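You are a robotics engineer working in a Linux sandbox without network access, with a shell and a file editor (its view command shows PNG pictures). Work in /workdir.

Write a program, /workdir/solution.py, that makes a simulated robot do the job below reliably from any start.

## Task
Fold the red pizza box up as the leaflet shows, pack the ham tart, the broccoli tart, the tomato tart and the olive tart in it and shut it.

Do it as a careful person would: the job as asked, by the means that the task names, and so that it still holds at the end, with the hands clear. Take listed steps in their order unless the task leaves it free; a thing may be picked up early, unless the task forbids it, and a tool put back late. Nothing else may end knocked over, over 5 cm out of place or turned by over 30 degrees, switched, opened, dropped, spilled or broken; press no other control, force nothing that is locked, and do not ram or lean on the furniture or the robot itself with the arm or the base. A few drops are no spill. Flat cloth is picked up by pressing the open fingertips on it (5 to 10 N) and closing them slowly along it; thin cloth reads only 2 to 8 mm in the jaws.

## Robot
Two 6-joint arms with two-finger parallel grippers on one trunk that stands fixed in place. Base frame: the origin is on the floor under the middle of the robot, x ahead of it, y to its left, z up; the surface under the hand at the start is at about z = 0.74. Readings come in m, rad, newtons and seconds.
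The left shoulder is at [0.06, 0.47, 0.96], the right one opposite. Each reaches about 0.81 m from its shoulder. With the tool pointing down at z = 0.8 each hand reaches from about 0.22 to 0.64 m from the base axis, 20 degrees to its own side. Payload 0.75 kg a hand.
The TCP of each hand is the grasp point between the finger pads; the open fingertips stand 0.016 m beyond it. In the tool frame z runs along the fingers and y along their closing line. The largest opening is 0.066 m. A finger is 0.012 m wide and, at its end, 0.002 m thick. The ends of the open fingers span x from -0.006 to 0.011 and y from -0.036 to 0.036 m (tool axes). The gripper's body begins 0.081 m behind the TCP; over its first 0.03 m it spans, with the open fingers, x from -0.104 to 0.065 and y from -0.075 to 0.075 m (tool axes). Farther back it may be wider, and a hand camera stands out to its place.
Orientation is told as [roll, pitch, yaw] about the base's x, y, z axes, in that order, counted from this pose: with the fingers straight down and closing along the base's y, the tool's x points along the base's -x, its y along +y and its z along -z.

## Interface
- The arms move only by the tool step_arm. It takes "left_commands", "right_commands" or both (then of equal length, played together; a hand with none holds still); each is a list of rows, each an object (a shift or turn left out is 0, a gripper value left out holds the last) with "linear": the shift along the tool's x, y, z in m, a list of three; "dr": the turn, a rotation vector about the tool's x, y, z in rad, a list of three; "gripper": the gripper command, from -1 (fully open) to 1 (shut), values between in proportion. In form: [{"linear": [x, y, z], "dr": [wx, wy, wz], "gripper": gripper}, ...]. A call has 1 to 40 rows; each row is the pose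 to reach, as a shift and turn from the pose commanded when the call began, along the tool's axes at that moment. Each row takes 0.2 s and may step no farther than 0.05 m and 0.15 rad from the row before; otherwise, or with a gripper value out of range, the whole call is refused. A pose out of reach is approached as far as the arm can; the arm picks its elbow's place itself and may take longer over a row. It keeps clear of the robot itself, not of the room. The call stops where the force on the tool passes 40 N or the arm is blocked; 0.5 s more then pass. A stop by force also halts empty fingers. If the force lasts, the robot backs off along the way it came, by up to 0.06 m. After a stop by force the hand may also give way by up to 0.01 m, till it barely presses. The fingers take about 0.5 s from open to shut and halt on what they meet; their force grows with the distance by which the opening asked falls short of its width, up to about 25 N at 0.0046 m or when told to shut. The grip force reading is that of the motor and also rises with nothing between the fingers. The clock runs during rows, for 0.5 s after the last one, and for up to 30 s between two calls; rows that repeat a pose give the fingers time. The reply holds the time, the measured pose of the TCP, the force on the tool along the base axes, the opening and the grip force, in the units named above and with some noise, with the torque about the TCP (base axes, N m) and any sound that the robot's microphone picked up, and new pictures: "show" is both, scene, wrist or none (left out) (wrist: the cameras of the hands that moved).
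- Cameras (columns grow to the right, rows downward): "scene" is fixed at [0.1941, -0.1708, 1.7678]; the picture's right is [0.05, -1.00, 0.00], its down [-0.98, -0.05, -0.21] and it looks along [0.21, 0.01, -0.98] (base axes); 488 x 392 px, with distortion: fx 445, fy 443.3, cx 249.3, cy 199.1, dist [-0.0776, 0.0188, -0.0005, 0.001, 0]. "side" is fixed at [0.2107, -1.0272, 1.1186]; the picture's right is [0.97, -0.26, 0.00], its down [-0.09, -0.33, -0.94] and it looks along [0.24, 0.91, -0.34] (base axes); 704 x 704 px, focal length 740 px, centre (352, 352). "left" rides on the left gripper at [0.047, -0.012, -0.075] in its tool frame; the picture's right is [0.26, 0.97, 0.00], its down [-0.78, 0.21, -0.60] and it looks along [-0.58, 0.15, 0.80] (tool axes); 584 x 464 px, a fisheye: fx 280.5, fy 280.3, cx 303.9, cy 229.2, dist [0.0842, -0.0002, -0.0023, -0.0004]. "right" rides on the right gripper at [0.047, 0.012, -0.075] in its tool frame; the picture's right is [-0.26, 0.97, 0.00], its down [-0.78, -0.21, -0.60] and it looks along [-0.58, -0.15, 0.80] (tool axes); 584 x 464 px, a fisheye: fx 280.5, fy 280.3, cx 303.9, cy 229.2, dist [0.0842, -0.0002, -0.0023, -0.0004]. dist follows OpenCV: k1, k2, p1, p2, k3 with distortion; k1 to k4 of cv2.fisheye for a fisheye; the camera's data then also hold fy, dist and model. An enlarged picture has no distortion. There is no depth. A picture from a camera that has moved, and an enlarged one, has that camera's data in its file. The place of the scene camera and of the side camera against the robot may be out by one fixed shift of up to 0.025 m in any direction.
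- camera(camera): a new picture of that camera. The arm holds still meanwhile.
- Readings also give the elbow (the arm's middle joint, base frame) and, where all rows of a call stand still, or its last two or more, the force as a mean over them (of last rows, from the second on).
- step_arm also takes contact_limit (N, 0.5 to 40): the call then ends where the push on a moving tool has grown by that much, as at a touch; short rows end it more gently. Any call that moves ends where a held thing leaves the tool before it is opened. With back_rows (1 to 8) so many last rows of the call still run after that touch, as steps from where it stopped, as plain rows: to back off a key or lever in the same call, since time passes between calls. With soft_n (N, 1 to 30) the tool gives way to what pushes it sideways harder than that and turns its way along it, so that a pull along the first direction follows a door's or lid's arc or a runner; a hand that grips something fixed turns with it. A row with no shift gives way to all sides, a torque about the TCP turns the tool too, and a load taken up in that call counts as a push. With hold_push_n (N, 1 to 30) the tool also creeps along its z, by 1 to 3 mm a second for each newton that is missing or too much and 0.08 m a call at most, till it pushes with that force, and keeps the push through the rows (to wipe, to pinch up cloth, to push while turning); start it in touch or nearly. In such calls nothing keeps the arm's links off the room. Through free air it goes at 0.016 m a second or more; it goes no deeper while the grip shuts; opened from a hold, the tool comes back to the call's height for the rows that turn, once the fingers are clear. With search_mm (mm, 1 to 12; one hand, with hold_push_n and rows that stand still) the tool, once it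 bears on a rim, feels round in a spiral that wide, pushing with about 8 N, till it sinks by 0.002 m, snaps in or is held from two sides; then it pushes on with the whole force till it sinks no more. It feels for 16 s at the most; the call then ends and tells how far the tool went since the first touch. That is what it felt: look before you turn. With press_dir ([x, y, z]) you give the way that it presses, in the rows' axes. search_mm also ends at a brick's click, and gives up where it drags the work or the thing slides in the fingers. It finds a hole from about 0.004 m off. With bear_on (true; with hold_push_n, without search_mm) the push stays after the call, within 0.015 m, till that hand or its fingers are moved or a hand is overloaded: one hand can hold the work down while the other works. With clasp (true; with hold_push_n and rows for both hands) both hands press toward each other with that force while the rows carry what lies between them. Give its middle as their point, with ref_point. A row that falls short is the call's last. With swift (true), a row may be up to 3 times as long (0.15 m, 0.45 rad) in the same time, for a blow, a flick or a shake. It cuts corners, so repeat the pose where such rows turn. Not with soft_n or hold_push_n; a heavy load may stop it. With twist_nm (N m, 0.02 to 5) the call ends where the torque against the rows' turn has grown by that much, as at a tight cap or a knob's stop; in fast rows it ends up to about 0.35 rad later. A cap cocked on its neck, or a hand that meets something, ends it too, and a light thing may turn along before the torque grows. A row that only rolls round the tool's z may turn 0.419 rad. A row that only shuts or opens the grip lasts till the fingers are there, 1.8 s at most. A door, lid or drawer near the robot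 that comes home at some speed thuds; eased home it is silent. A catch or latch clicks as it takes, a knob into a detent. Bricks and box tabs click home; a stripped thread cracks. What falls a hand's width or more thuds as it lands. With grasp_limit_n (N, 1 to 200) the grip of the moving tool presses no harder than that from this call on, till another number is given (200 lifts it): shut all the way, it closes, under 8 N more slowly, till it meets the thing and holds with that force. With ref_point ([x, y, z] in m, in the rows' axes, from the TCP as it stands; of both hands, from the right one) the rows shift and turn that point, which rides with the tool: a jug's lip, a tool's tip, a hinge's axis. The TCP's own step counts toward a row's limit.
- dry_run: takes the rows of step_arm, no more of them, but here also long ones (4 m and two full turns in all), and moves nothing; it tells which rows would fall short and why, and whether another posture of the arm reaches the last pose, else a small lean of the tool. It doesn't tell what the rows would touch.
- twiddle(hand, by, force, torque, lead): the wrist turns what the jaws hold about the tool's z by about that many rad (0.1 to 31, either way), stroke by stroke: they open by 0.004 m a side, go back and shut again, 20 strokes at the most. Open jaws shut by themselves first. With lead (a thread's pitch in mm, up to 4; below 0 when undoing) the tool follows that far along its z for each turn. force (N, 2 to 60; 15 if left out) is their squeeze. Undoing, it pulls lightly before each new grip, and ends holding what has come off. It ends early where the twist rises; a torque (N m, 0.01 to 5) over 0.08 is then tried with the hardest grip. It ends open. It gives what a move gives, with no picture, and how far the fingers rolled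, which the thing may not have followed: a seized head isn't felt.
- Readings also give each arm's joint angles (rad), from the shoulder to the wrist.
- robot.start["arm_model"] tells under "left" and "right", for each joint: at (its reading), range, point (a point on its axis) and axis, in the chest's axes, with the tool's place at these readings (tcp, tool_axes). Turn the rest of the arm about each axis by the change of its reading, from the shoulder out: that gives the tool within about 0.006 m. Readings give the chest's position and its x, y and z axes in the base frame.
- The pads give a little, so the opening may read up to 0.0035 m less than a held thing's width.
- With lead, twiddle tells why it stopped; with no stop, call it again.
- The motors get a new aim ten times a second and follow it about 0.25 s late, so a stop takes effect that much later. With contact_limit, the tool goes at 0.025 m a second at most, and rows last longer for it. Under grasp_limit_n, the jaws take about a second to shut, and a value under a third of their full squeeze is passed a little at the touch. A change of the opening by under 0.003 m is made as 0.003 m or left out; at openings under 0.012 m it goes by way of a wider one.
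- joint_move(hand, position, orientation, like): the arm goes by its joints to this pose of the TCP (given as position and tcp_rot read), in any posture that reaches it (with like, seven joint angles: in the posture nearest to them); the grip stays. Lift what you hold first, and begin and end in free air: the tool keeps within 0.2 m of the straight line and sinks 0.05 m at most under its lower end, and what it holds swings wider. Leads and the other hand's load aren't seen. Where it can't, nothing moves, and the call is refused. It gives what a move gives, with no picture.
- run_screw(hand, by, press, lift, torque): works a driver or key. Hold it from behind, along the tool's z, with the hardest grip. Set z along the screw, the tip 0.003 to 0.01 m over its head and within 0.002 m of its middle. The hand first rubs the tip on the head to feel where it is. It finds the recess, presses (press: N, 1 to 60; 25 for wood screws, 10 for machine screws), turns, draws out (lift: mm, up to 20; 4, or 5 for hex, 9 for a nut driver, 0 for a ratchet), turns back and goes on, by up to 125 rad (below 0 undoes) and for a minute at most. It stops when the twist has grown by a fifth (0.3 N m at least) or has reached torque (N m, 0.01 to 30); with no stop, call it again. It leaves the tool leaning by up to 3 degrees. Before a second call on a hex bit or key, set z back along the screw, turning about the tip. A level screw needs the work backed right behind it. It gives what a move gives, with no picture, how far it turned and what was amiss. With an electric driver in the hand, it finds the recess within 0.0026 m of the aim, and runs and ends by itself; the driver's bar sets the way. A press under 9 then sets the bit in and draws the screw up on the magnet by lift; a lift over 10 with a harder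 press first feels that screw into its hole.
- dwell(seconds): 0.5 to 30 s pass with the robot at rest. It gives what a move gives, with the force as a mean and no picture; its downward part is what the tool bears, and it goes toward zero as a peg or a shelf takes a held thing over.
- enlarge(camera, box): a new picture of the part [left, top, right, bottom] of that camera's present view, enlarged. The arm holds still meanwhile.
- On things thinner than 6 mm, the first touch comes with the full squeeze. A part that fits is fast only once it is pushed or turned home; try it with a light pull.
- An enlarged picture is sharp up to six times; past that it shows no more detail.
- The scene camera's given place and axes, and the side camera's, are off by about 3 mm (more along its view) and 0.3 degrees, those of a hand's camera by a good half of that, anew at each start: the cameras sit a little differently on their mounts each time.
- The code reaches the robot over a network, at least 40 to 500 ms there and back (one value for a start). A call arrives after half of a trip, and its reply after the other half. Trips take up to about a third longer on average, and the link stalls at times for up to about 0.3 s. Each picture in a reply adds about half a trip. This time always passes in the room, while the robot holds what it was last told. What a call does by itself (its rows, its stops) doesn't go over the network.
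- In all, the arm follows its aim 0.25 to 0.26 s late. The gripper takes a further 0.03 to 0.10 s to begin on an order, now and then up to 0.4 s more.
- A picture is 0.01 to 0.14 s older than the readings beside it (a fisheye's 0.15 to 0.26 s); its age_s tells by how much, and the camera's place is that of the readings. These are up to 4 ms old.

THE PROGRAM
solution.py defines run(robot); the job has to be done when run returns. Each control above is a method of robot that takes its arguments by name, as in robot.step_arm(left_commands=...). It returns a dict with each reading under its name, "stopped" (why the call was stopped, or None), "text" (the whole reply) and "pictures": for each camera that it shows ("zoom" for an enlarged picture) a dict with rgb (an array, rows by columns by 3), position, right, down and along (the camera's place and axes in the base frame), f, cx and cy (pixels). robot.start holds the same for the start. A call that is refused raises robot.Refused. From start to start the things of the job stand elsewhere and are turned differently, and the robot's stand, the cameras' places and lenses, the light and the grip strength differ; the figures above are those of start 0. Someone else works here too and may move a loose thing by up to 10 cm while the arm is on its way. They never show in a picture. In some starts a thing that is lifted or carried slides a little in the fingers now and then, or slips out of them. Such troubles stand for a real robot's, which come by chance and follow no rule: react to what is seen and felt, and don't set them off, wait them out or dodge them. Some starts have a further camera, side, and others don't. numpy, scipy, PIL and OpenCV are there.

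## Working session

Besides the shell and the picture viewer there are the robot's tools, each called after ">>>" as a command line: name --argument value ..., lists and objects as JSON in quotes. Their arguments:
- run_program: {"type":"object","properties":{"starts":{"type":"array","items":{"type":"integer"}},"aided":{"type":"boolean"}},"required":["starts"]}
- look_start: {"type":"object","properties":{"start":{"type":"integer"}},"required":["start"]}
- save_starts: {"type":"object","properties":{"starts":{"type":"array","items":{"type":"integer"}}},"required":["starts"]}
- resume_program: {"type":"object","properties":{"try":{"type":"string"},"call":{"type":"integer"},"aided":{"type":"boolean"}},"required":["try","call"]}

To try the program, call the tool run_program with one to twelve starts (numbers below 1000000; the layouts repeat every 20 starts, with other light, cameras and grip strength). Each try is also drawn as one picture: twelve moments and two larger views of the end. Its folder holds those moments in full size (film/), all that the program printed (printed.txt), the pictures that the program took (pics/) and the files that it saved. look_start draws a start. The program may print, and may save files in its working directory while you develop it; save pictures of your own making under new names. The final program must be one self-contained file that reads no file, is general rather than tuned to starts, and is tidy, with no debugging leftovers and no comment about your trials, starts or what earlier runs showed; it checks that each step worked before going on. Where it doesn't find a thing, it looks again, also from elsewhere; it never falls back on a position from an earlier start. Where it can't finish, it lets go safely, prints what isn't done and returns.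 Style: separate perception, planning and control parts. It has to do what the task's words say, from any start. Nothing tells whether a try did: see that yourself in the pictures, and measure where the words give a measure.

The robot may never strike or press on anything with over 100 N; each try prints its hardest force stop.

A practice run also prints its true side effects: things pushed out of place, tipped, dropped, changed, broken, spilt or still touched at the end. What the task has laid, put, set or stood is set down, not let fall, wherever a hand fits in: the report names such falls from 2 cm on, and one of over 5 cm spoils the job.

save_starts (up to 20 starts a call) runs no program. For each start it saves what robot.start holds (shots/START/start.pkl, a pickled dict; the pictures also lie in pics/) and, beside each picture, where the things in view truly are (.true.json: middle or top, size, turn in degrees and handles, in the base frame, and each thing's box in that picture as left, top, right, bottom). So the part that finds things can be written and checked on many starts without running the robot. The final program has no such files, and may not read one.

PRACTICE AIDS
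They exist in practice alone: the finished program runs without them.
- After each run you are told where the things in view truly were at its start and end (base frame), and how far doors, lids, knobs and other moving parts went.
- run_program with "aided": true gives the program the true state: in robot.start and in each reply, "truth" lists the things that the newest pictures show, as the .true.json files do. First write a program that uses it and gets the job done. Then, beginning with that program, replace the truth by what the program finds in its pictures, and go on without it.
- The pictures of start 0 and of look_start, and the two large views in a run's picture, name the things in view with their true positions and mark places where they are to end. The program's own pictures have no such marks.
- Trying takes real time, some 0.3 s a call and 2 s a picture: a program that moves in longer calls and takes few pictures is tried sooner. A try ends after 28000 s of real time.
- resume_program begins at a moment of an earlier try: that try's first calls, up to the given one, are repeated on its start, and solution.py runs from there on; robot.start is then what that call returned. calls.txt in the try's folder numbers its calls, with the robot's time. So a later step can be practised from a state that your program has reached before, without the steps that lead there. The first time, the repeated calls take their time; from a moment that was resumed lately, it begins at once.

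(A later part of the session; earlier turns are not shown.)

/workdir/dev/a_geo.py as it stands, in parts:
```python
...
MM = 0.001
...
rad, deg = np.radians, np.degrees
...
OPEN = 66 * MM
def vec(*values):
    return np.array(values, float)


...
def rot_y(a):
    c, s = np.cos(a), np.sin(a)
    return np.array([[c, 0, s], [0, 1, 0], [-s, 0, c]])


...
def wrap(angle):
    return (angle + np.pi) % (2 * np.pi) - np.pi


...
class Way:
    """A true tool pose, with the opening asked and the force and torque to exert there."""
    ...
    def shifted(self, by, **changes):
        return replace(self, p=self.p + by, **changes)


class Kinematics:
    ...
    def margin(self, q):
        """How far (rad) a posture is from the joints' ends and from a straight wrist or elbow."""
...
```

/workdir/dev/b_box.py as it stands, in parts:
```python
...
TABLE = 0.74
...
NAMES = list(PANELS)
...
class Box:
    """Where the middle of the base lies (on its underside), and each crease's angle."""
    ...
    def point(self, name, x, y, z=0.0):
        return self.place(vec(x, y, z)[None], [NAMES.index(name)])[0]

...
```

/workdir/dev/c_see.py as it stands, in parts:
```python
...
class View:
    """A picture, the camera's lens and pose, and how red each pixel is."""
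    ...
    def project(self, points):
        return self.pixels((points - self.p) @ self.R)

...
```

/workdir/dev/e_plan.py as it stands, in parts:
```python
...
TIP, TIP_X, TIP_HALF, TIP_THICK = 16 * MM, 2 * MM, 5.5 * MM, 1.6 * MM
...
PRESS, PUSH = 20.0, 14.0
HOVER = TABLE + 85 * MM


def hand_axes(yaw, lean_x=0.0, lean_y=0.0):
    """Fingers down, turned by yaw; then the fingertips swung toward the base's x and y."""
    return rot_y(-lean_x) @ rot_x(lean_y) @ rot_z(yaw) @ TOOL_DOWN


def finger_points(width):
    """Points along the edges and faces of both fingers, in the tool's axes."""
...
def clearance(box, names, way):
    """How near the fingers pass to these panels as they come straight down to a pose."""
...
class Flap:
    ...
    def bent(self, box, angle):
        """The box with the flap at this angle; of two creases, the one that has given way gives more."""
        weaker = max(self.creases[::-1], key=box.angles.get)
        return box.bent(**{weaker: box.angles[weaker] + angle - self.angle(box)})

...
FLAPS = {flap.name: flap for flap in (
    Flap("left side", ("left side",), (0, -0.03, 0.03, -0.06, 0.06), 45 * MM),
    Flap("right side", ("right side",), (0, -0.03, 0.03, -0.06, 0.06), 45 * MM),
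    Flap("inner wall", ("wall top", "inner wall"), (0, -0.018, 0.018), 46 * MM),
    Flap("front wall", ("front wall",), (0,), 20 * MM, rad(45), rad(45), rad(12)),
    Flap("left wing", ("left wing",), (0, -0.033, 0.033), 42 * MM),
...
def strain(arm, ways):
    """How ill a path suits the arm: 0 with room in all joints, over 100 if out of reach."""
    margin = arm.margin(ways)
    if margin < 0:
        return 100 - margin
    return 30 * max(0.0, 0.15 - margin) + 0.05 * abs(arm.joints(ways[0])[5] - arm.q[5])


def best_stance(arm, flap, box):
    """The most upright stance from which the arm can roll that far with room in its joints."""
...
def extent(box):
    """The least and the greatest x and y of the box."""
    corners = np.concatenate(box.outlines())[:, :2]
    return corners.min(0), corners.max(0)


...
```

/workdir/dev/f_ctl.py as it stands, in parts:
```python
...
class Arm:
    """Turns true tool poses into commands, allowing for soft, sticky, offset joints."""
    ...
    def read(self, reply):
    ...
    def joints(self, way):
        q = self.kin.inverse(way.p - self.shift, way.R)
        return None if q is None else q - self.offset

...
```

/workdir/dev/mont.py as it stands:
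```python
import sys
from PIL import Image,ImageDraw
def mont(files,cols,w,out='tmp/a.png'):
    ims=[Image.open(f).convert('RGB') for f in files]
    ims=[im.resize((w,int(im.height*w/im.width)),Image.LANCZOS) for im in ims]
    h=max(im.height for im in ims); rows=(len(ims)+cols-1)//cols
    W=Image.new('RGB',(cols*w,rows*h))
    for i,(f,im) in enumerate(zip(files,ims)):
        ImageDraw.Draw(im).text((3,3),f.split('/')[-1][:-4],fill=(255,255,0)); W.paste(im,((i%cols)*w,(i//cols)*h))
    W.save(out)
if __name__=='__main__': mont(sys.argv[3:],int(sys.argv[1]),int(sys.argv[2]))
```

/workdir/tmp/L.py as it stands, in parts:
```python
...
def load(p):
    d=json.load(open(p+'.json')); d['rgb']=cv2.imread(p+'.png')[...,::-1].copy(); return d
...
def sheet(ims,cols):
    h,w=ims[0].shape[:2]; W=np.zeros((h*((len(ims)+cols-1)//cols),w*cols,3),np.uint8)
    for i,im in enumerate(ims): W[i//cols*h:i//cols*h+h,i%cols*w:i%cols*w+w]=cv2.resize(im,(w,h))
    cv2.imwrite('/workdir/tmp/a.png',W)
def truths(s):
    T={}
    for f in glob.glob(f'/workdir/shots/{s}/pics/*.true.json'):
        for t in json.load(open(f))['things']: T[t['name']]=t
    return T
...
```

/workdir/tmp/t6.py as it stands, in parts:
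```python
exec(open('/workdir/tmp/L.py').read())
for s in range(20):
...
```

>>> resume_program --try "059_start0" --call 630 --aided true

```text
start 0: the program ran to its end; ended at 1730 s after 15 calls; force stops 0; side effects: none; picture: runs/060_start0/film.png
truly, at the start (base frame, m): red pizza box middle [0.376, -0.22, 0.741], turned -171.0 degrees; ham tart middle [0.365, 0.156, 0.758], turned 80.0 degrees; red pizza box inside top [0.376, -0.221, 0.743], turned -171.0 degrees; broccoli tart middle [0.377, 0.021, 0.759], turned 151.0 degrees; tomato tart middle [0.457, 0.164, 0.759], turned 106.0 degrees; olive tart middle [0.536, -0.019, 0.756], turned -139.0 degrees; red pizza box front wall middle [0.358, -0.103, 0.741], turned to -0.0 degrees (shut 90.0, open 0.0); red pizza box wall top middle [0.354, -0.073, 0.741], turned to -0.0 degrees (shut 90.0, open 0.0); red pizza box right front ear middle [0.247, -0.121, 0.741], turned to -0.0 degrees (shut 90.0, open 0.0); red pizza box inner wall middle [0.349, -0.044, 0.741], turned to -0.0 degrees (shut 90.0, open 0.0); red pizza box right side middle [0.264, -0.237, 0.741], turned to 0.0 degrees (shut 90.0, open 0.0); serving slate middle [0.46, 0.085, 0.744], turned -90.0 degrees; red pizza box left front ear middle [0.47, -0.087, 0.741], turned to -0.0 degrees (shut 90.0, open 0.0); red pizza box left side middle [0.488, -0.203, 0.741], turned to 0.0 degrees (shut 90.0, open 0.0); red pizza box back wall middle [0.394, -0.337, 0.741], turned to -0.0 degrees (shut 90.0, open 0.0); red pizza box right back ear middle [0.282, -0.353, 0.741], turned to 0.0 degrees (shut 90.0, open 0.0)
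truly, at the end (base frame, m): red pizza box middle [0.407, -0.205, 0.742], turned 179.0 degrees; ham tart middle [0.365, 0.156, 0.758], turned 80.0 degrees; red pizza box inside top [0.407, -0.206, 0.743], turned 179.0 degrees; broccoli tart middle [0.375, 0.022, 0.759], turned 153.0 degrees; tomato tart middle [0.457, 0.164, 0.759], turned 106.0 degrees; olive tart middle [0.543, -0.015, 0.756], turned -144.0 degrees; red pizza box front wall middle [0.408, -0.113, 0.768], turned to 89.5 degrees (shut 90.0, open 0.0); red pizza box wall top middle [0.408, -0.116, 0.795], turned to 89.0 degrees (shut 90.0, open 0.0); red pizza box inner wall middle [0.408, -0.12, 0.768], turned to 90.2 degrees (shut 90.0, open 0.0); red pizza box lid flap middle [0.408, -0.124, 0.766], turned to 85.4 degrees (shut 90.0, open 0.0); red pizza box left front ear middle [0.466, -0.117, 0.768], turned to 89.6 degrees (shut 90.0, open 0.0); red pizza box lid middle [0.407, -0.212, 0.791], turned to 94.4 degrees (shut 90.0, open 0.0); red pizza box left side middle [0.494, -0.206, 0.768], turned to 89.6 degrees (shut 90.0, open 0.0); red pizza box left lid wing middle [0.489, -0.21, 0.77], turned to 90.0 degrees (shut 90.0, open 0.0); red pizza box right side middle [0.32, -0.203, 0.768], turned to 89.6 degrees (shut 90.0, open 0.0); red pizza box right lid wing middle [0.325, -0.208, 0.77], turned to 90.8 degrees (shut 90.0, open 0.0)
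truly, parts that move: red pizza box front wall turns from 90 (shut) to 0 (open) degrees: -0 at the start, -0 to 90.6 on the way, 89.5 at the end; red pizza box wall top turns from 90 (shut) to 0 (open) degrees: -0 at the start, -0 to 89.2 on the way, 89 at the end; red pizza box right front ear turns from 90 (shut) to 0 (open) degrees: -0 at the start, -0 to -0 on the way, -0 at the end; red pizza box inner wall turns from 90 (shut) to 0 (open) degrees: -0 at the start, -0 to 90.9 on the way, 90.2 at the end; red pizza box right side turns from 90 (shut) to 0 (open) degrees: 0 at the start, 0 to 89.6 on the way, 89.6 at the end; red pizza box left front ear turns from 90 (shut) to 0 (open) degrees: -0 at the start, -0 to 90.4 on the way, 89.6 at the end; red pizza box left side turns from 90 (shut) to 0 (open) degrees: 0 at the start, 0 to 89.6 on the way, 89.6 at the end; red pizza box back wall turns from 90 (shut) to 0 (open) degrees: -0 at the start, -0 to 90.5 on the way, 87.3 at the end
start T88+94+85 [ 409. -226.]
pushed T87+88+90 [ 408. -203.]
away T?+88+90 [ 408. -203.]
wait T?+88+90 [ 408. -203.]
tap T?+94+85 [ 408. -204.]
off T?+94+85 [ 407. -205.]
wait T?+94+85 [ 407. -205.]
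```

```bash
cd /workdir
python3 - <<'E'
exec(open('/workdir/tmp/L.py').read())
from collections import Counter
C=Counter()
for s in range(20):
    T=truths(s); C.update(n for n in T if not n.startswith('red pizza box'))
    print(s,' '.join(f"{n[0]}{(np.array(t['centre'])*1000).round().astype(int).tolist()}".replace(' ','') for n,t in sorted(T.items()) if 'tart' in n or 'slate' in n), 'box',(np.array(T['red pizza box']['centre'][:2])*1000).round(), T['red pizza box'].get('yaw',T['red pizza box'].get('turn')))
print(C); print({k:v for k,v in T['ham tart'].items()}); print(T['serving slate'])
E
ls shots/0 shots/0/pics; python3 dev/mont.py 4 440 shots/{1,2,3,5,8,9,12,13,14,15,17,19}/pics/*scene.png
```

```text
0 b[377,21,759] h[365,156,758] o[536,-19,756] s[460,85,744] t[457,164,759] box [ 376. -220.] -171.0
1 b[331,-17,759] h[324,122,759] o[435,-12,759] s[392,53,744] t[492,113,758] box [ 369. -335.] -160.0
2 b[409,-41,756] h[444,117,759] o[509,5,759] t[590,84,759] box [ 435. -351.] -164.0
3 b[388,155,759] h[411,237,759] o[457,129,759] s[450,188,744] t[499,227,759] box [ 409. -199.] 141.0
4 b[323,121,757] h[381,224,759] o[442,63,759] s[425,144,744] t[471,185,759] box [ 332. -212.] 154.0
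5 b[397,36,759] h[397,124,759] o[485,36,759] s[441,80,744] t[537,181,756] box [ 370. -272.] 172.0
6 b[414,97,759] h[485,225,757] o[500,79,759] s[466,131,744] t[545,157,759] box [ 377. -198.] 161.0
7 b[313,161,756] h[333,275,756] o[482,107,759] s[422,196,744] t[473,232,759] box [ 333. -194.] -161.0
8 b[357,69,756] h[440,40,759] o[539,-119,756] t[525,48,759] box [ 369. -369.] -169.0
9 b[365,7,759] h[313,109,757] o[510,-47,756] s[410,49,744] t[402,107,759] box [ 339. -308.] 175.0
10 b[367,58,759] h[314,185,757] o[484,68,759] s[410,135,744] t[439,223,759] box [ 332. -176.] -155.0
11 b[423,160,759] h[406,245,759] o[542,89,759] s[476,160,744] t[542,201,759] box [ 447. -181.] 158.0
12 b[335,57,759] h[339,176,759] o[451,43,759] t[455,130,759] box [ 407. -288.] 167.0
13 b[322,83,758] h[396,180,759] o[491,22,759] s[430,110,744] t[507,160,759] box [ 372. -349.] -162.0
14 b[377,121,759] h[414,287,759] o[521,96,758] s[458,199,744] t[537,225,759] box [ 416. -190.] 141.0
15 b[346,74,759] h[343,240,758] o[439,84,759] s[402,135,744] t[462,191,759] box [ 367. -242.] -168.0
16 b[418,11,759] h[411,108,759] o[576,24,758] t[576,159,757] box [ 419. -224.] 166.0
17 b[558,105,759] h[422,193,757] o[613,194,758] s[515,129,744] t[513,207,759] box [ 443. -200.] 166.0
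18 b[376,154,759] h[364,280,758] o[542,165,759] s[451,196,744] t[502,262,759] box [ 406. -196.] 178.0
19 b[398,38,759] h[353,146,759] o[509,27,757] s[408,78,744] t[505,153,756] box [ 394. -258.] 147.0
Counter({'ham tart': 20, 'broccoli tart': 20, 'tomato tart': 20, 'olive tart': 20, 'serving slate': 16, 'small salt pot': 3, 'box leaflet': 3})
{'name': 'ham tart', 'centre': [0.353, 0.146, 0.759], 'size': [0.054, 0.054, 0.022], 'yaw': -163.0, 'tilt': 0, 'foot_top_z': [0.748, 0.77], 'box': [303, 85, 347, 130]}
{'name': 'serving slate', 'centre': [0.408, 0.078, 0.744], 'size': [0.18, 0.18, 0.008], 'yaw': -87.0, 'tilt': 0, 'foot_top_z': [0.74, 0.748], 'box': [189, 55, 344, 198]}
shots/0:
pics
start.pkl

shots/0/pics:
000_left.json
000_left.png
000_left.true.json
000_right.json
000_right.png
000_right.true.json
000_scene.json
000_scene.png
000_scene.true.json
000_side.json
000_side.png
000_side.true.json
```

View /workdir/tmp/a.png

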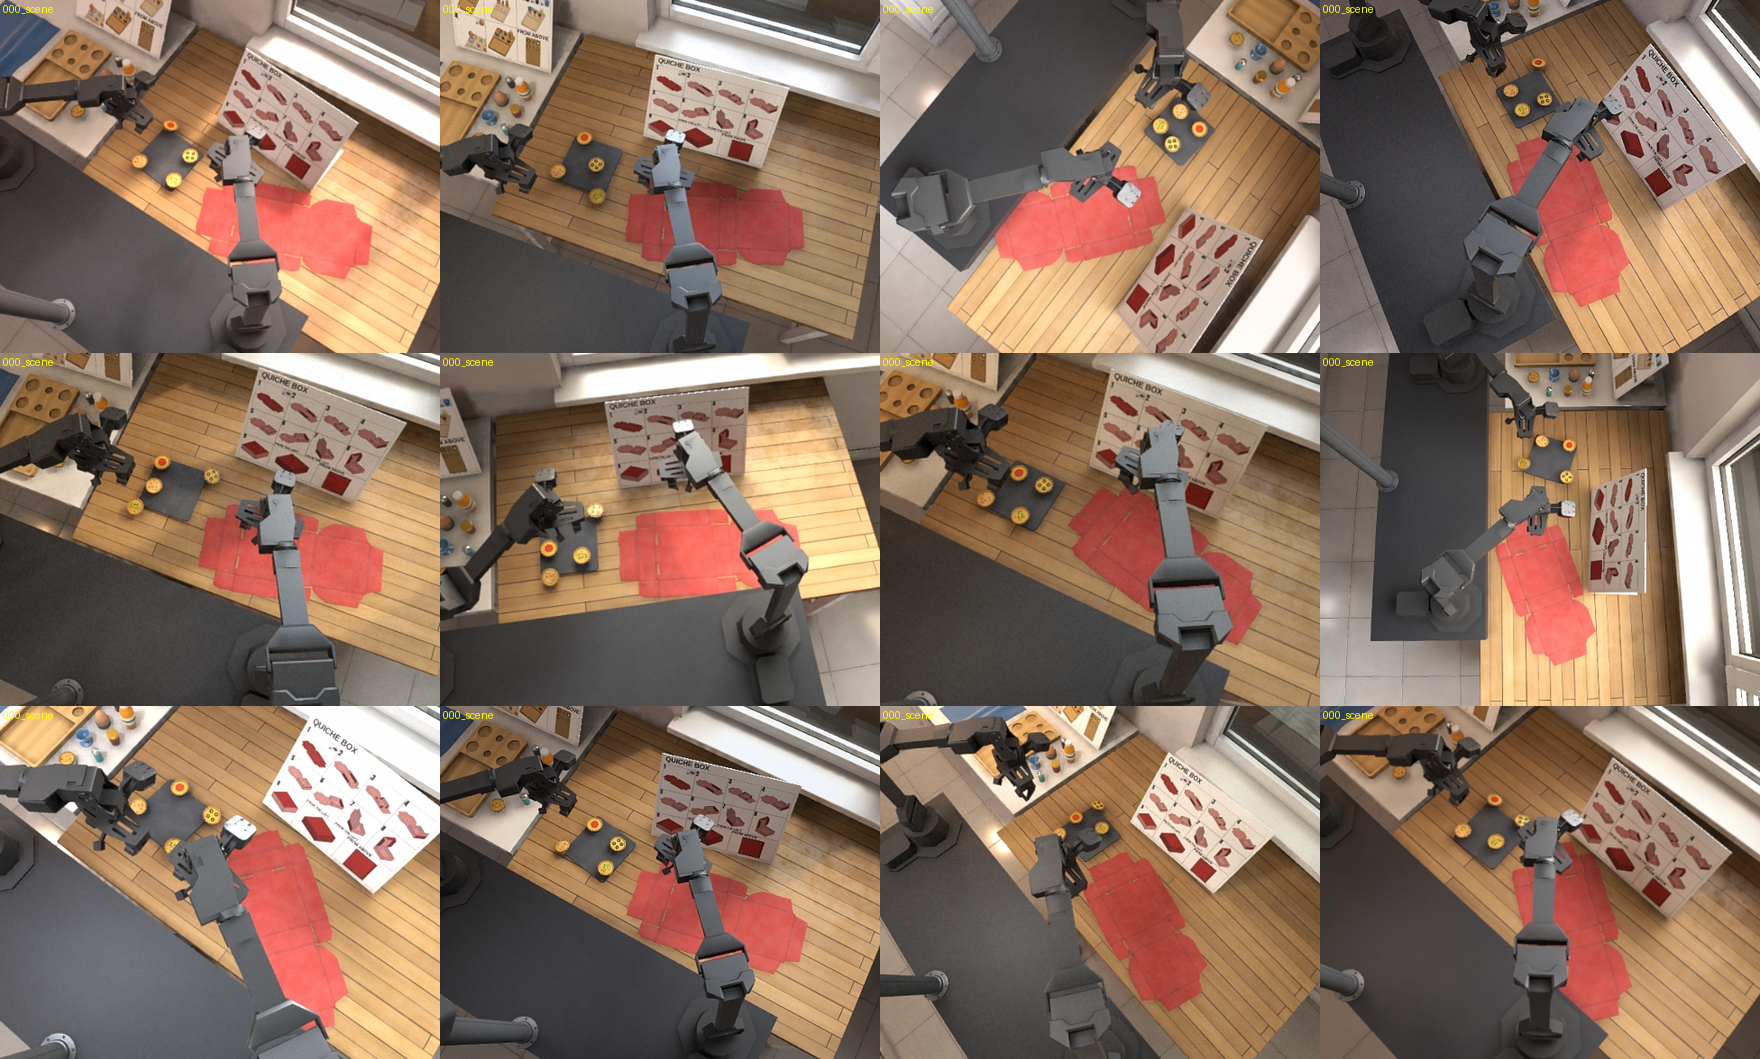

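```bash
cd /workdir; cat > tmp/t7.py <<'E'
exec(open('/workdir/tmp/L.py').read())
ims=[]
for s in (1,3,8,14,17,19):
  row=[]
  for c in ('scene','left'):
    v=View(load(f'shots/{s}/pics/000_{c}'))
    x,y=np.meshgrid(np.arange(.25,.68,.0015),np.arange(-.12,.35,.0015)); px=v.project(np.stack([x,y,0*x+.768],-1)).astype(np.float32)
    rgb=cv2.remap(v.rgb,px[...,0],px[...,1],1); lg=cv2.remap(v.log,px[...,0],px[...,1],1)
    yel=lg[...,1]-lg[...,2]
    row+=[rgb[...,::-1],cv2.applyColorMap(np.clip(yel*200,0,255).astype(np.uint8),cv2.COLORMAP_JET)]
  ims.append(row)
sheet([r[k] for k in range(4) for r in ims],6)
E
python3 tmp/t7.py
```

```text
(no output)
```

View /workdir/tmp/a.png

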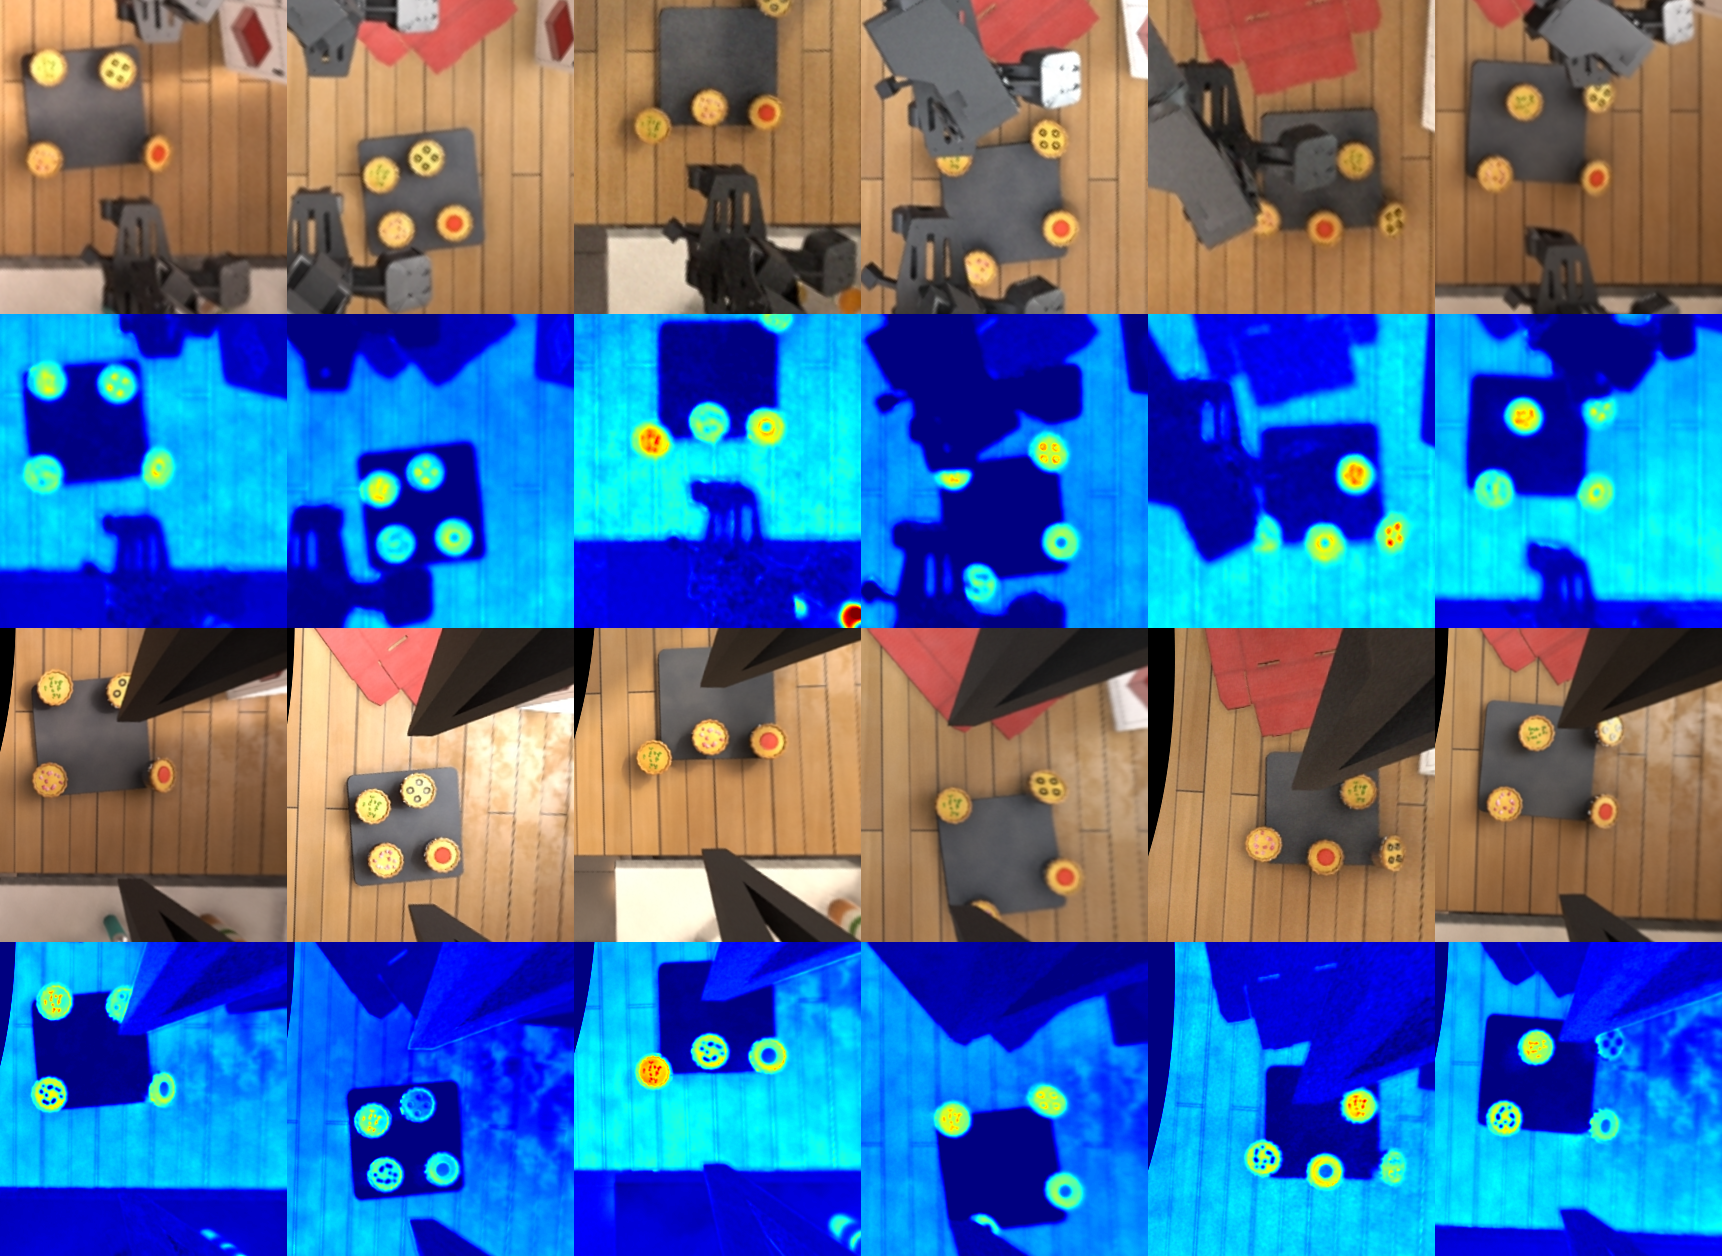

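```bash
cd /workdir; cat tmp/lay.py | head -30; python3 - <<'E'
exec(open('/workdir/tmp/L.py').read())
for s in range(20):
    T=truths(s)
    for n in ('box leaflet','small salt pot'):
        if n in T: print(s,{k:v for k,v in T[n].items() if k!='box'})
ims=[]
for s in (1,4,7,8,9,10,11,14,2,13):
    v=View(load(f'shots/{s}/pics/000_scene'))
    x,y=np.meshgrid(np.arange(.1,.8,.002),np.arange(.4,-.8,-.002)); px=v.project(np.stack([x,y,0*x+.742],-1)).astype(np.float32)
    im=cv2.remap(v.rgb,px[...,0],px[...,1],1)[...,::-1].copy()
    for g in (.2,.4,.6): cv2.line(im,(int((g-.1)/.002),0),(int((g-.1)/.002),600),(255,255,0),1)
    for g in (.2,0,-.2,-.4,-.6): cv2.line(im,(0,int((.4-g)/.002)),(350,int((.4-g)/.002)),(255,255,0),1)
    cv2.putText(im,str(s),(5,20),0,.7,(0,255,0),2); ims.append(im)
sheet(ims,5)
E
```

```text
import json,glob,numpy as np,cv2,sys
sys.path.insert(0,'dev')
from vis0 import HALF
W=np.full((4*330,5*400,3),255,np.uint8)
for s in range(20):
    T={}
    for f in glob.glob(f'shots/{s}/pics/*.true.json'):
        d=json.load(open(f)); d=d if isinstance(d,list) else d.get('things',d)
        for t in d: T[t['name']]=t
    if s==0: print(T.keys()); print(T.get('box leaflet')); print(T.get('serving slate'))
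    im=np.full((330,400,3),255,np.uint8)
    px=lambda P:np.stack([200-(np.array(P)[...,1]+.2)*330,320-np.array(P)[...,0]*330],-1).round().astype(np.int32)
    def R(a): a=np.radians(a); return np.array([[np.cos(a),-np.sin(a)],[np.sin(a),np.cos(a)]])
    b=T['red pizza box']; O=np.vstack([HALF,HALF[::-1]*[-1,1]])@R(b['yaw']+180).T+b['centre'][:2]
    cv2.fillPoly(im,[px(O)],(80,80,220)); cv2.polylines(im,[px(np.array([[1,1],[1,-1],[-1,-1],[-1,1]])*.088@R(b['yaw']).T+b['centre'][:2])],True,(0,0,0))
    for n,t in T.items():
        if 'pizza' in n or 'centre' not in t: continue
        c=np.array(t['centre'][:2]); sz=np.array(t['size'][:2])/2
        if n.endswith('tart') : cv2.circle(im,tuple(int(x) for x in px(c)),9,(0,200,220),2)
        else: cv2.polylines(im,[px(np.array([[1,1],[1,-1],[-1,-1],[-1,1]])*sz@R(t.get('yaw',0)).T+c)],True,(90,90,90))
    cv2.line(im,tuple(int(x) for x in px([.19,.5])),tuple(int(x) for x in px([.19,-.9])),(0,0,0))
    cv2.circle(im,tuple(int(x) for x in px([.06,.47])),int(.526*330+.07*330),(0,160,0),1); cv2.circle(im,tuple(int(x) for x in px([.06,.47])),int(.75*330),(0,160,0),1)
    cv2.circle(im,tuple(int(x) for x in px([.06,-.47])),int(.596*330),(200,0,0),1); cv2.circle(im,tuple(int(x) for x in px([.06,-.47])),3,(200,0,0),2)
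    cv2.putText(im,str(s),(5,20),0,.6,(0,0,0),2); cv2.rectangle(im,(0,0),(399,329),(0,0,0))
    W[s//5*330:s//5*330+330,s%5*400:s%5*400+400]=im
cv2.imwrite('tmp/a.png',W)
1 {'name': 'small salt pot', 'centre': [0.43, 0.36, 0.766], 'size': [0.026, 0.026, 0.052], 'yaw': 90.0, 'tilt': 0, 'foot_top_z': [0.74, 0.792]}
7 {'name': 'small salt pot', 'centre': [0.43, 0.51, 0.766], 'size': [0.026, 0.026, 0.052], 'yaw': 90.0, 'tilt': 0, 'foot_top_z': [0.74, 0.792]}
9 {'name': 'box leaflet', 'centre': [0.678, -0.338, 0.873], 'size': [0.42, 0.193, 0.265], 'yaw': -91.0, 'tilt': 0, 'foot_top_z': [0.74, 1.005]}
12 {'name': 'box leaflet', 'centre': [0.673, -0.252, 0.873], 'size': [0.42, 0.193, 0.265], 'yaw': -90.0, 'tilt': 0, 'foot_top_z': [0.74, 1.005]}
13 {'name': 'box leaflet', 'centre': [0.673, -0.238, 0.873], 'size': [0.42, 0.193, 0.265], 'yaw': -95.0, 'tilt': 0, 'foot_top_z': [0.74, 1.005]}
13 {'name': 'small salt pot', 'centre': [0.43, 0.41, 0.766], 'size': [0.026, 0.026, 0.052], 'yaw': 90.0, 'tilt': 0, 'foot_top_z': [0.74, 0.792]}
```

View /workdir/tmp/a.png

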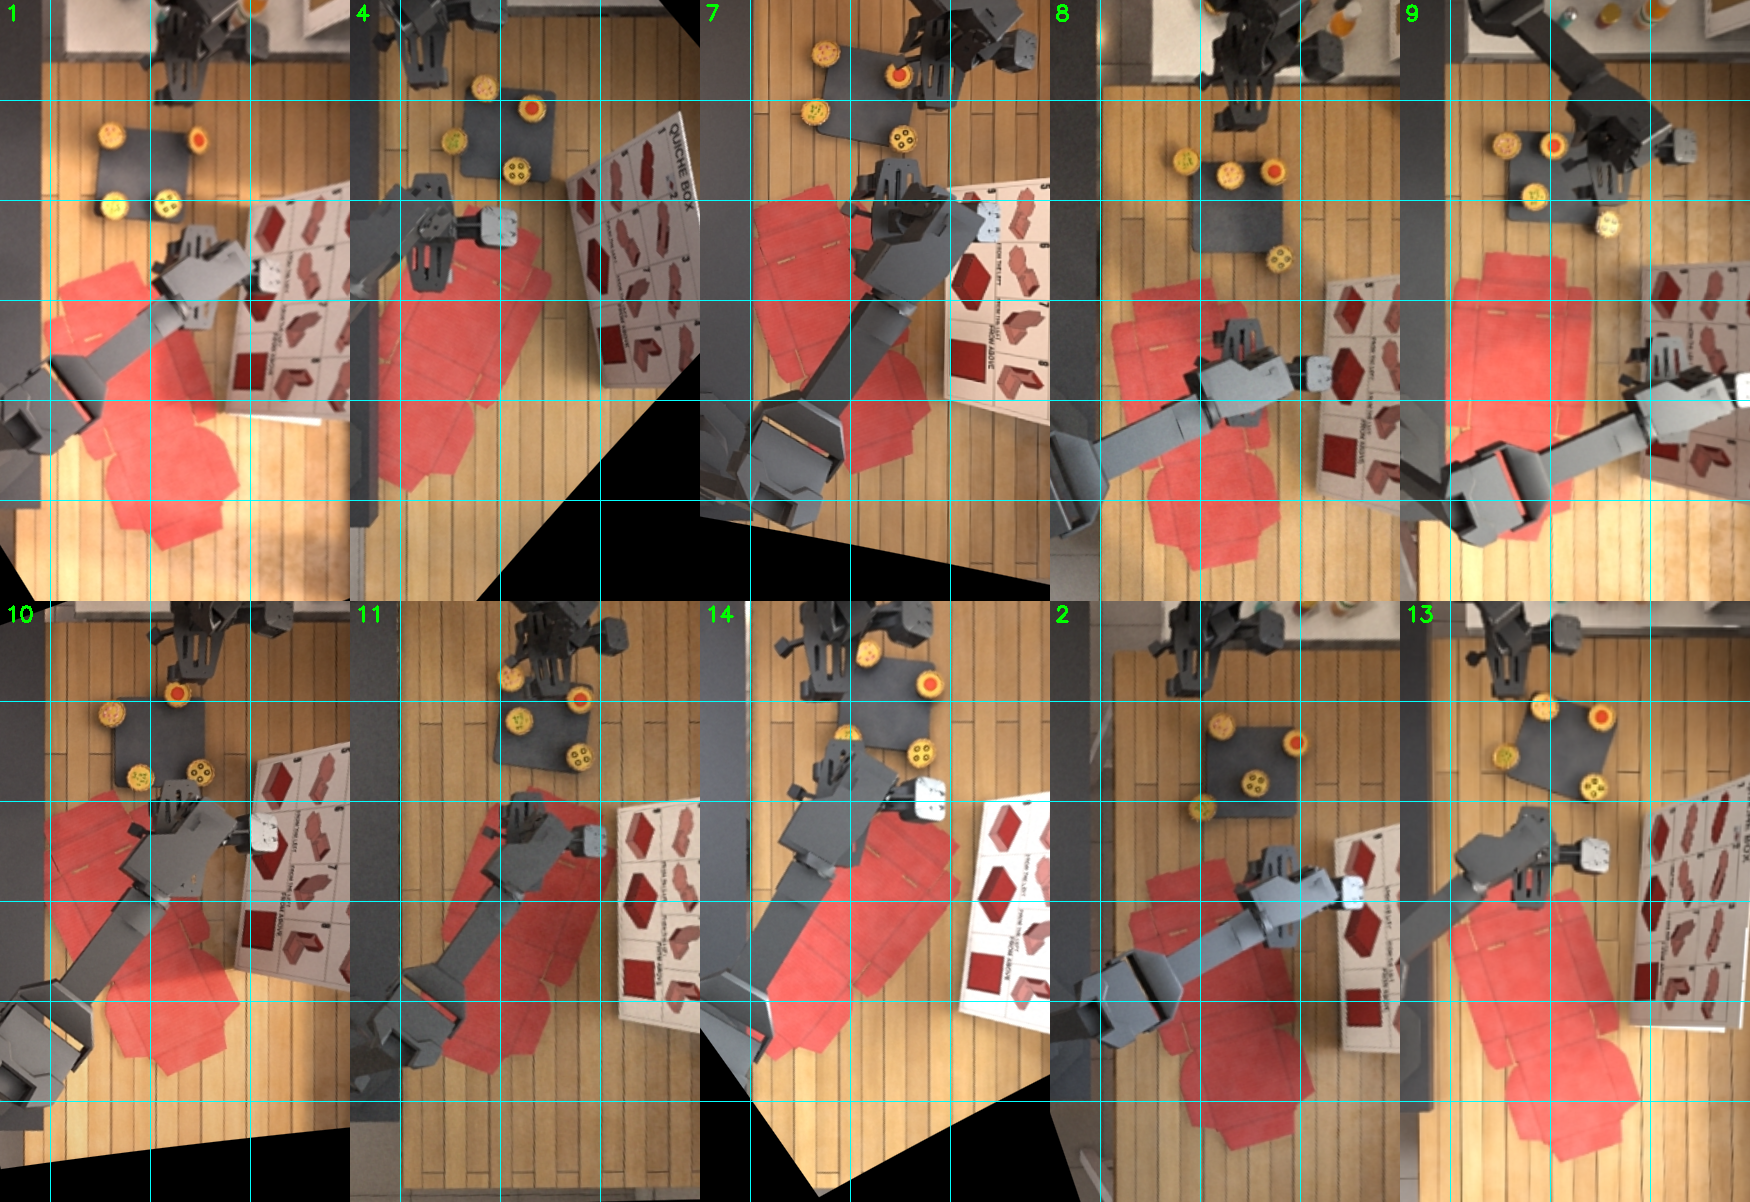

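```bash
cd /workdir; python3 - <<'E'
s=open('dev/e_plan.py').read()
s=s.replace('''HOVER = TABLE + 85 * MM
''','''HOVER = TABLE + 85 * MM
HAND_OUTLINE = np.array([(-104, 0, -81), (65, 0, -70), (0, 75, -81), (0, -75, -81)]) * MM
FREE_X, FREE_Y = (0.20, 0.62), 0.34
''')
s=s.replace('''    margin = arm.margin(ways)
    if margin < 0:
        return 100 - margin
    return 30 * max(0.0, 0.15 - margin) + 0.05 * abs(arm.joints(ways[0])[5] - arm.q[5])
''','''    margin = arm.margin(ways)
    if margin < 0:
        return 100 - margin
    x, y, _ = np.concatenate([way.p + HAND_OUTLINE @ way.R.T for way in ways]).T
    crowding = max(0.0, 3 * (FREE_X[0] - x.min()), x.max() - FREE_X[1], y.max() - FREE_Y)
    return 30 * max(0.0, 0.15 - margin) + 30 * crowding + 0.05 * abs(arm.joints(ways[0])[5] - arm.q[5])
''').replace('"""How ill a path suits the arm: 0 with room in all joints, over 100 if out of reach."""','"""How ill a path suits the arm: 0 with room for the hand and in all joints, over 100 if out of reach."""')
s+='''TART_PLACES = np.array([(0, -48), (44, -4), (-44, -4), (0, 40)]) * MM


def tart_grip(top, yaw, pitch=0.0, width=OPEN):
    """The finger pads beside the rim of a tart whose top is at this point."""
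    R = hand_axes(yaw) @ rot_y(pitch)
    return Way(top - R[:, 0] * TIP_X, R, width)


def best_tart_grip(arm, top, others, box, pitches=rad((0, 8, -8, 16, -16, 24, -24, -32, -40))):
    """The yaw and pitch at which the open fingers keep clear of other tarts and of the box; and their cost."""
    near = np.linalg.norm(top - box.p) < 0.25

    def cost(choice):
        way = tart_grip(top, *choice)
        effort = strain(arm, [way, way.shifted(Z * 75 * MM)]) + 4 * abs(choice[1])
        if effort > 100:
            return effort
        points = way.p + finger_points(OPEN) @ way.R.T
        low = points[points[:, 2] < TABLE + 40 * MM, :2]
        gaps = [np.linalg.norm(low - other[:2], axis=1).min() - TART_RADIUS for other in others]
        gaps.append(clearance(box, NAMES[1:], way) if near else np.inf)
        return effort + 600 * max(0.0, 10 * MM - min(gaps))

    best = min(((yaw, pitch) for yaw in rad(np.arange(-180, 180, 15)) for pitch in pitches), key=cost)
    return best, cost(best)


'''
open('dev/e_plan.py','w').write(s)
s=open('dev/c_see.py').read()
s+='''TART_RADIUS, TART_HEIGHT, SLATE = 27 * MM, 22 * MM, 8 * MM


'''
open('dev/c_see.py','w').write(s)
E
cat > tmp/t8.py <<'E'
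exec(open('/workdir/tmp/L.py').read())
for s in range(20):
    T=truths(s); st=pickle.load(open(f'shots/{s}/start.pkl','rb')); A={h:Arm(h,st) for h in ('left','right')}
    t=T['red pizza box']; b=Box(vec(*t['centre'][:2],TABLE),wrap(rad(t['yaw']+180)))
    out=f'{s} h{deg(b.heading):.0f} lim{(extent(b)[1]*1000).round()} '
    for n in ('left side','right side'):
        c,k=best_stance(A['right'],FLAPS[n],b); out+=f'{n[0]}({c[0]*1000:.0f},{c[1]},{deg(c[2]):.0f}):{k:.1f} '
    tops={n[0]:vec(*t['centre'][:2],.768) for n,t in T.items() if 'tart' in n}; tray=Box(vec(.38,-.235,TABLE),0.).bent(**{n:1.57 for n in NAMES[1:] if n not in('back wall','lid')})
    t0=time.time()
    for n in 'hbto':
        top=tops.pop(n); out+=' | '+n
        for h in ('right','left'):
            c,k=best_tart_grip(A[h],top,list(tops.values()),tray)
            if k<100: out+=f' {h[0].upper()}{deg(c[1]):.0f}:{k:.1f}'
    print(out)
print(time.time()-t0, tart_grip(vec(0,0,0),0,rad(-30)).R@HAND_OUTLINE[0]*1000)
E
python3 tmp/t8.py
```

```text
0 h9 lim[547.  -7.] l(30,-1,0):0.2 r(-60,-1,0):0.4  | h R-40:3.7 L0:0.0 | b R0:0.5 L0:0.0 | t L0:0.0 | o R-24:1.9 L-40:2.8
1 h20 lim[ 588. -117.] l(0,1,-15):0.8 r(-30,-1,0):0.2  | h R-24:1.7 L0:0.0 | b R0:0.0 L0:0.0 | t L0:0.0 | o R-8:0.6 L-16:1.1
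2 h16 lim[ 637. -134.] l(0,-1,-15):0.9 r(0,-1,0):0.1  | h R-40:4.4 L0:0.0 | b R0:0.0 L-16:1.1 | t L-32:2.4 | o R-24:1.7 L-24:1.7
3 h-39 lim[602.  10.] l(0,-1,0):0.1 r(0,1,0):0.0  | h L0:0.0 | b R-40:8.3 L0:0.0 | t L0:0.0 | o L0:0.0
4 h-26 lim[512.   6.] l(0,-1,0):0.1 r(60,1,15):1.1  | h L0:0.0 | b R-24:1.7 L0:0.0 | t L0:0.0 | o R-24:2.0 L0:0.0
5 h-8 lim[524. -60.] l(0,-1,0):0.1 r(60,1,0):1.1  | h R-40:2.8 L0:0.0 | b R8:0.7 L0:0.0 | t L0:0.0 | o R-32:2.2 L8:0.7
6 h-19 lim[549.  20.] l(0,-1,0):0.1 r(30,1,0):0.2  | h L0:0.0 | b R-32:2.3 L0:0.0 | t L0:0.0 | o R-40:4.9 L-8:0.6
7 h19 lim[548.  24.] l(60,-1,0):0.3 r(-60,-1,0):2.6  | h L0:0.0 | b R-40:2.8 L0:0.0 | t L0:0.0 | o R-40:7.0 L0:0.0
8 h11 lim[ 549. -155.] l(60,-1,-8):0.7 r(-60,-1,-8):0.9  | h R-24:1.7 L0:0.0 | b R-16:1.1 L0:0.0 | t R-40:3.6 L-16:1.2 | o R-8:0.6
9 h-5 lim[487. -99.] l(60,-1,0):0.3 r(60,1,0):4.3  | h R-16:1.3 L0:0.0 | b R0:0.0 L0:0.0 | t R-32:2.2 L0:0.0 | o R-16:1.1 L-40:2.8
10 h25 lim[570.  42.] l(0,-1,-8):0.5 r(-60,-1,-15):1.3  | h R-40:4.7 L0:0.0 | b R8:1.0 L0:0.0 | t L0:0.0 | o R-40:2.8 L0:0.4
11 h-22 lim[623.  37.] l(0,-1,0):0.2 r(0,1,0):0.1  | h L0:0.0 | b L0:0.0 | t L0:0.0 | o L-16:1.1
12 h-13 lim[570. -72.] l(0,-1,0):0.1 r(0,1,0):0.1  | h R-40:4.9 L0:0.0 | b R-8:0.6 L0:0.0 | t L0:0.0 | o R-24:1.7 L0:0.0
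13 h18 lim[ 583. -131.] l(0,1,-15):0.8 r(-30,-1,0):0.2  | h L0:0.0 | b R-16:1.1 L0:0.0 | t L0:0.0 | o R-24:1.7 L-16:1.1
14 h-39 lim[609.  19.] l(0,-1,0):0.1 r(0,1,0):0.1  | h L0:0.1 | b R-32:2.3 L0:0.0 | t L0:0.0 | o L-8:0.6
15 h12 lim[552. -27.] l(60,-1,0):0.5 r(-60,-1,0):0.8  | h L0:0.0 | b R-16:1.1 L0:0.0 | t L0:0.0 | o R-32:2.3 L0:0.0
16 h-14 lim[584.  -8.] l(0,-1,0):0.1 r(0,1,0):0.1  | h R-32:2.5 L0:0.0 | b R-8:0.6 L0:0.1 | t L8:0.7 | o R-40:6.7 L-40:2.8
17 h-14 lim[608.  16.] l(-30,-1,0):0.2 r(0,-1,0):0.1  | h L0:0.0 | b L-16:1.2 | t L0:0.0 | o L16:2.1
18 h-2 lim[549.   9.] l(0,-1,0):0.1 r(0,-1,0):0.1  | h L0:0.0 | b R-40:4.1 L0:0.0 | t L0:0.0 | o L0:0.0
19 h-33 lim[582. -44.] l(0,-1,0):0.1 r(0,1,0):0.0  | h R-40:2.8 L0:0.0 | b R8:1.0 L0:0.0 | t L0:0.0 | o R-32:2.3 L-16:1.2
0.15065836906433105 [ 49.6   0.  122.1]
```

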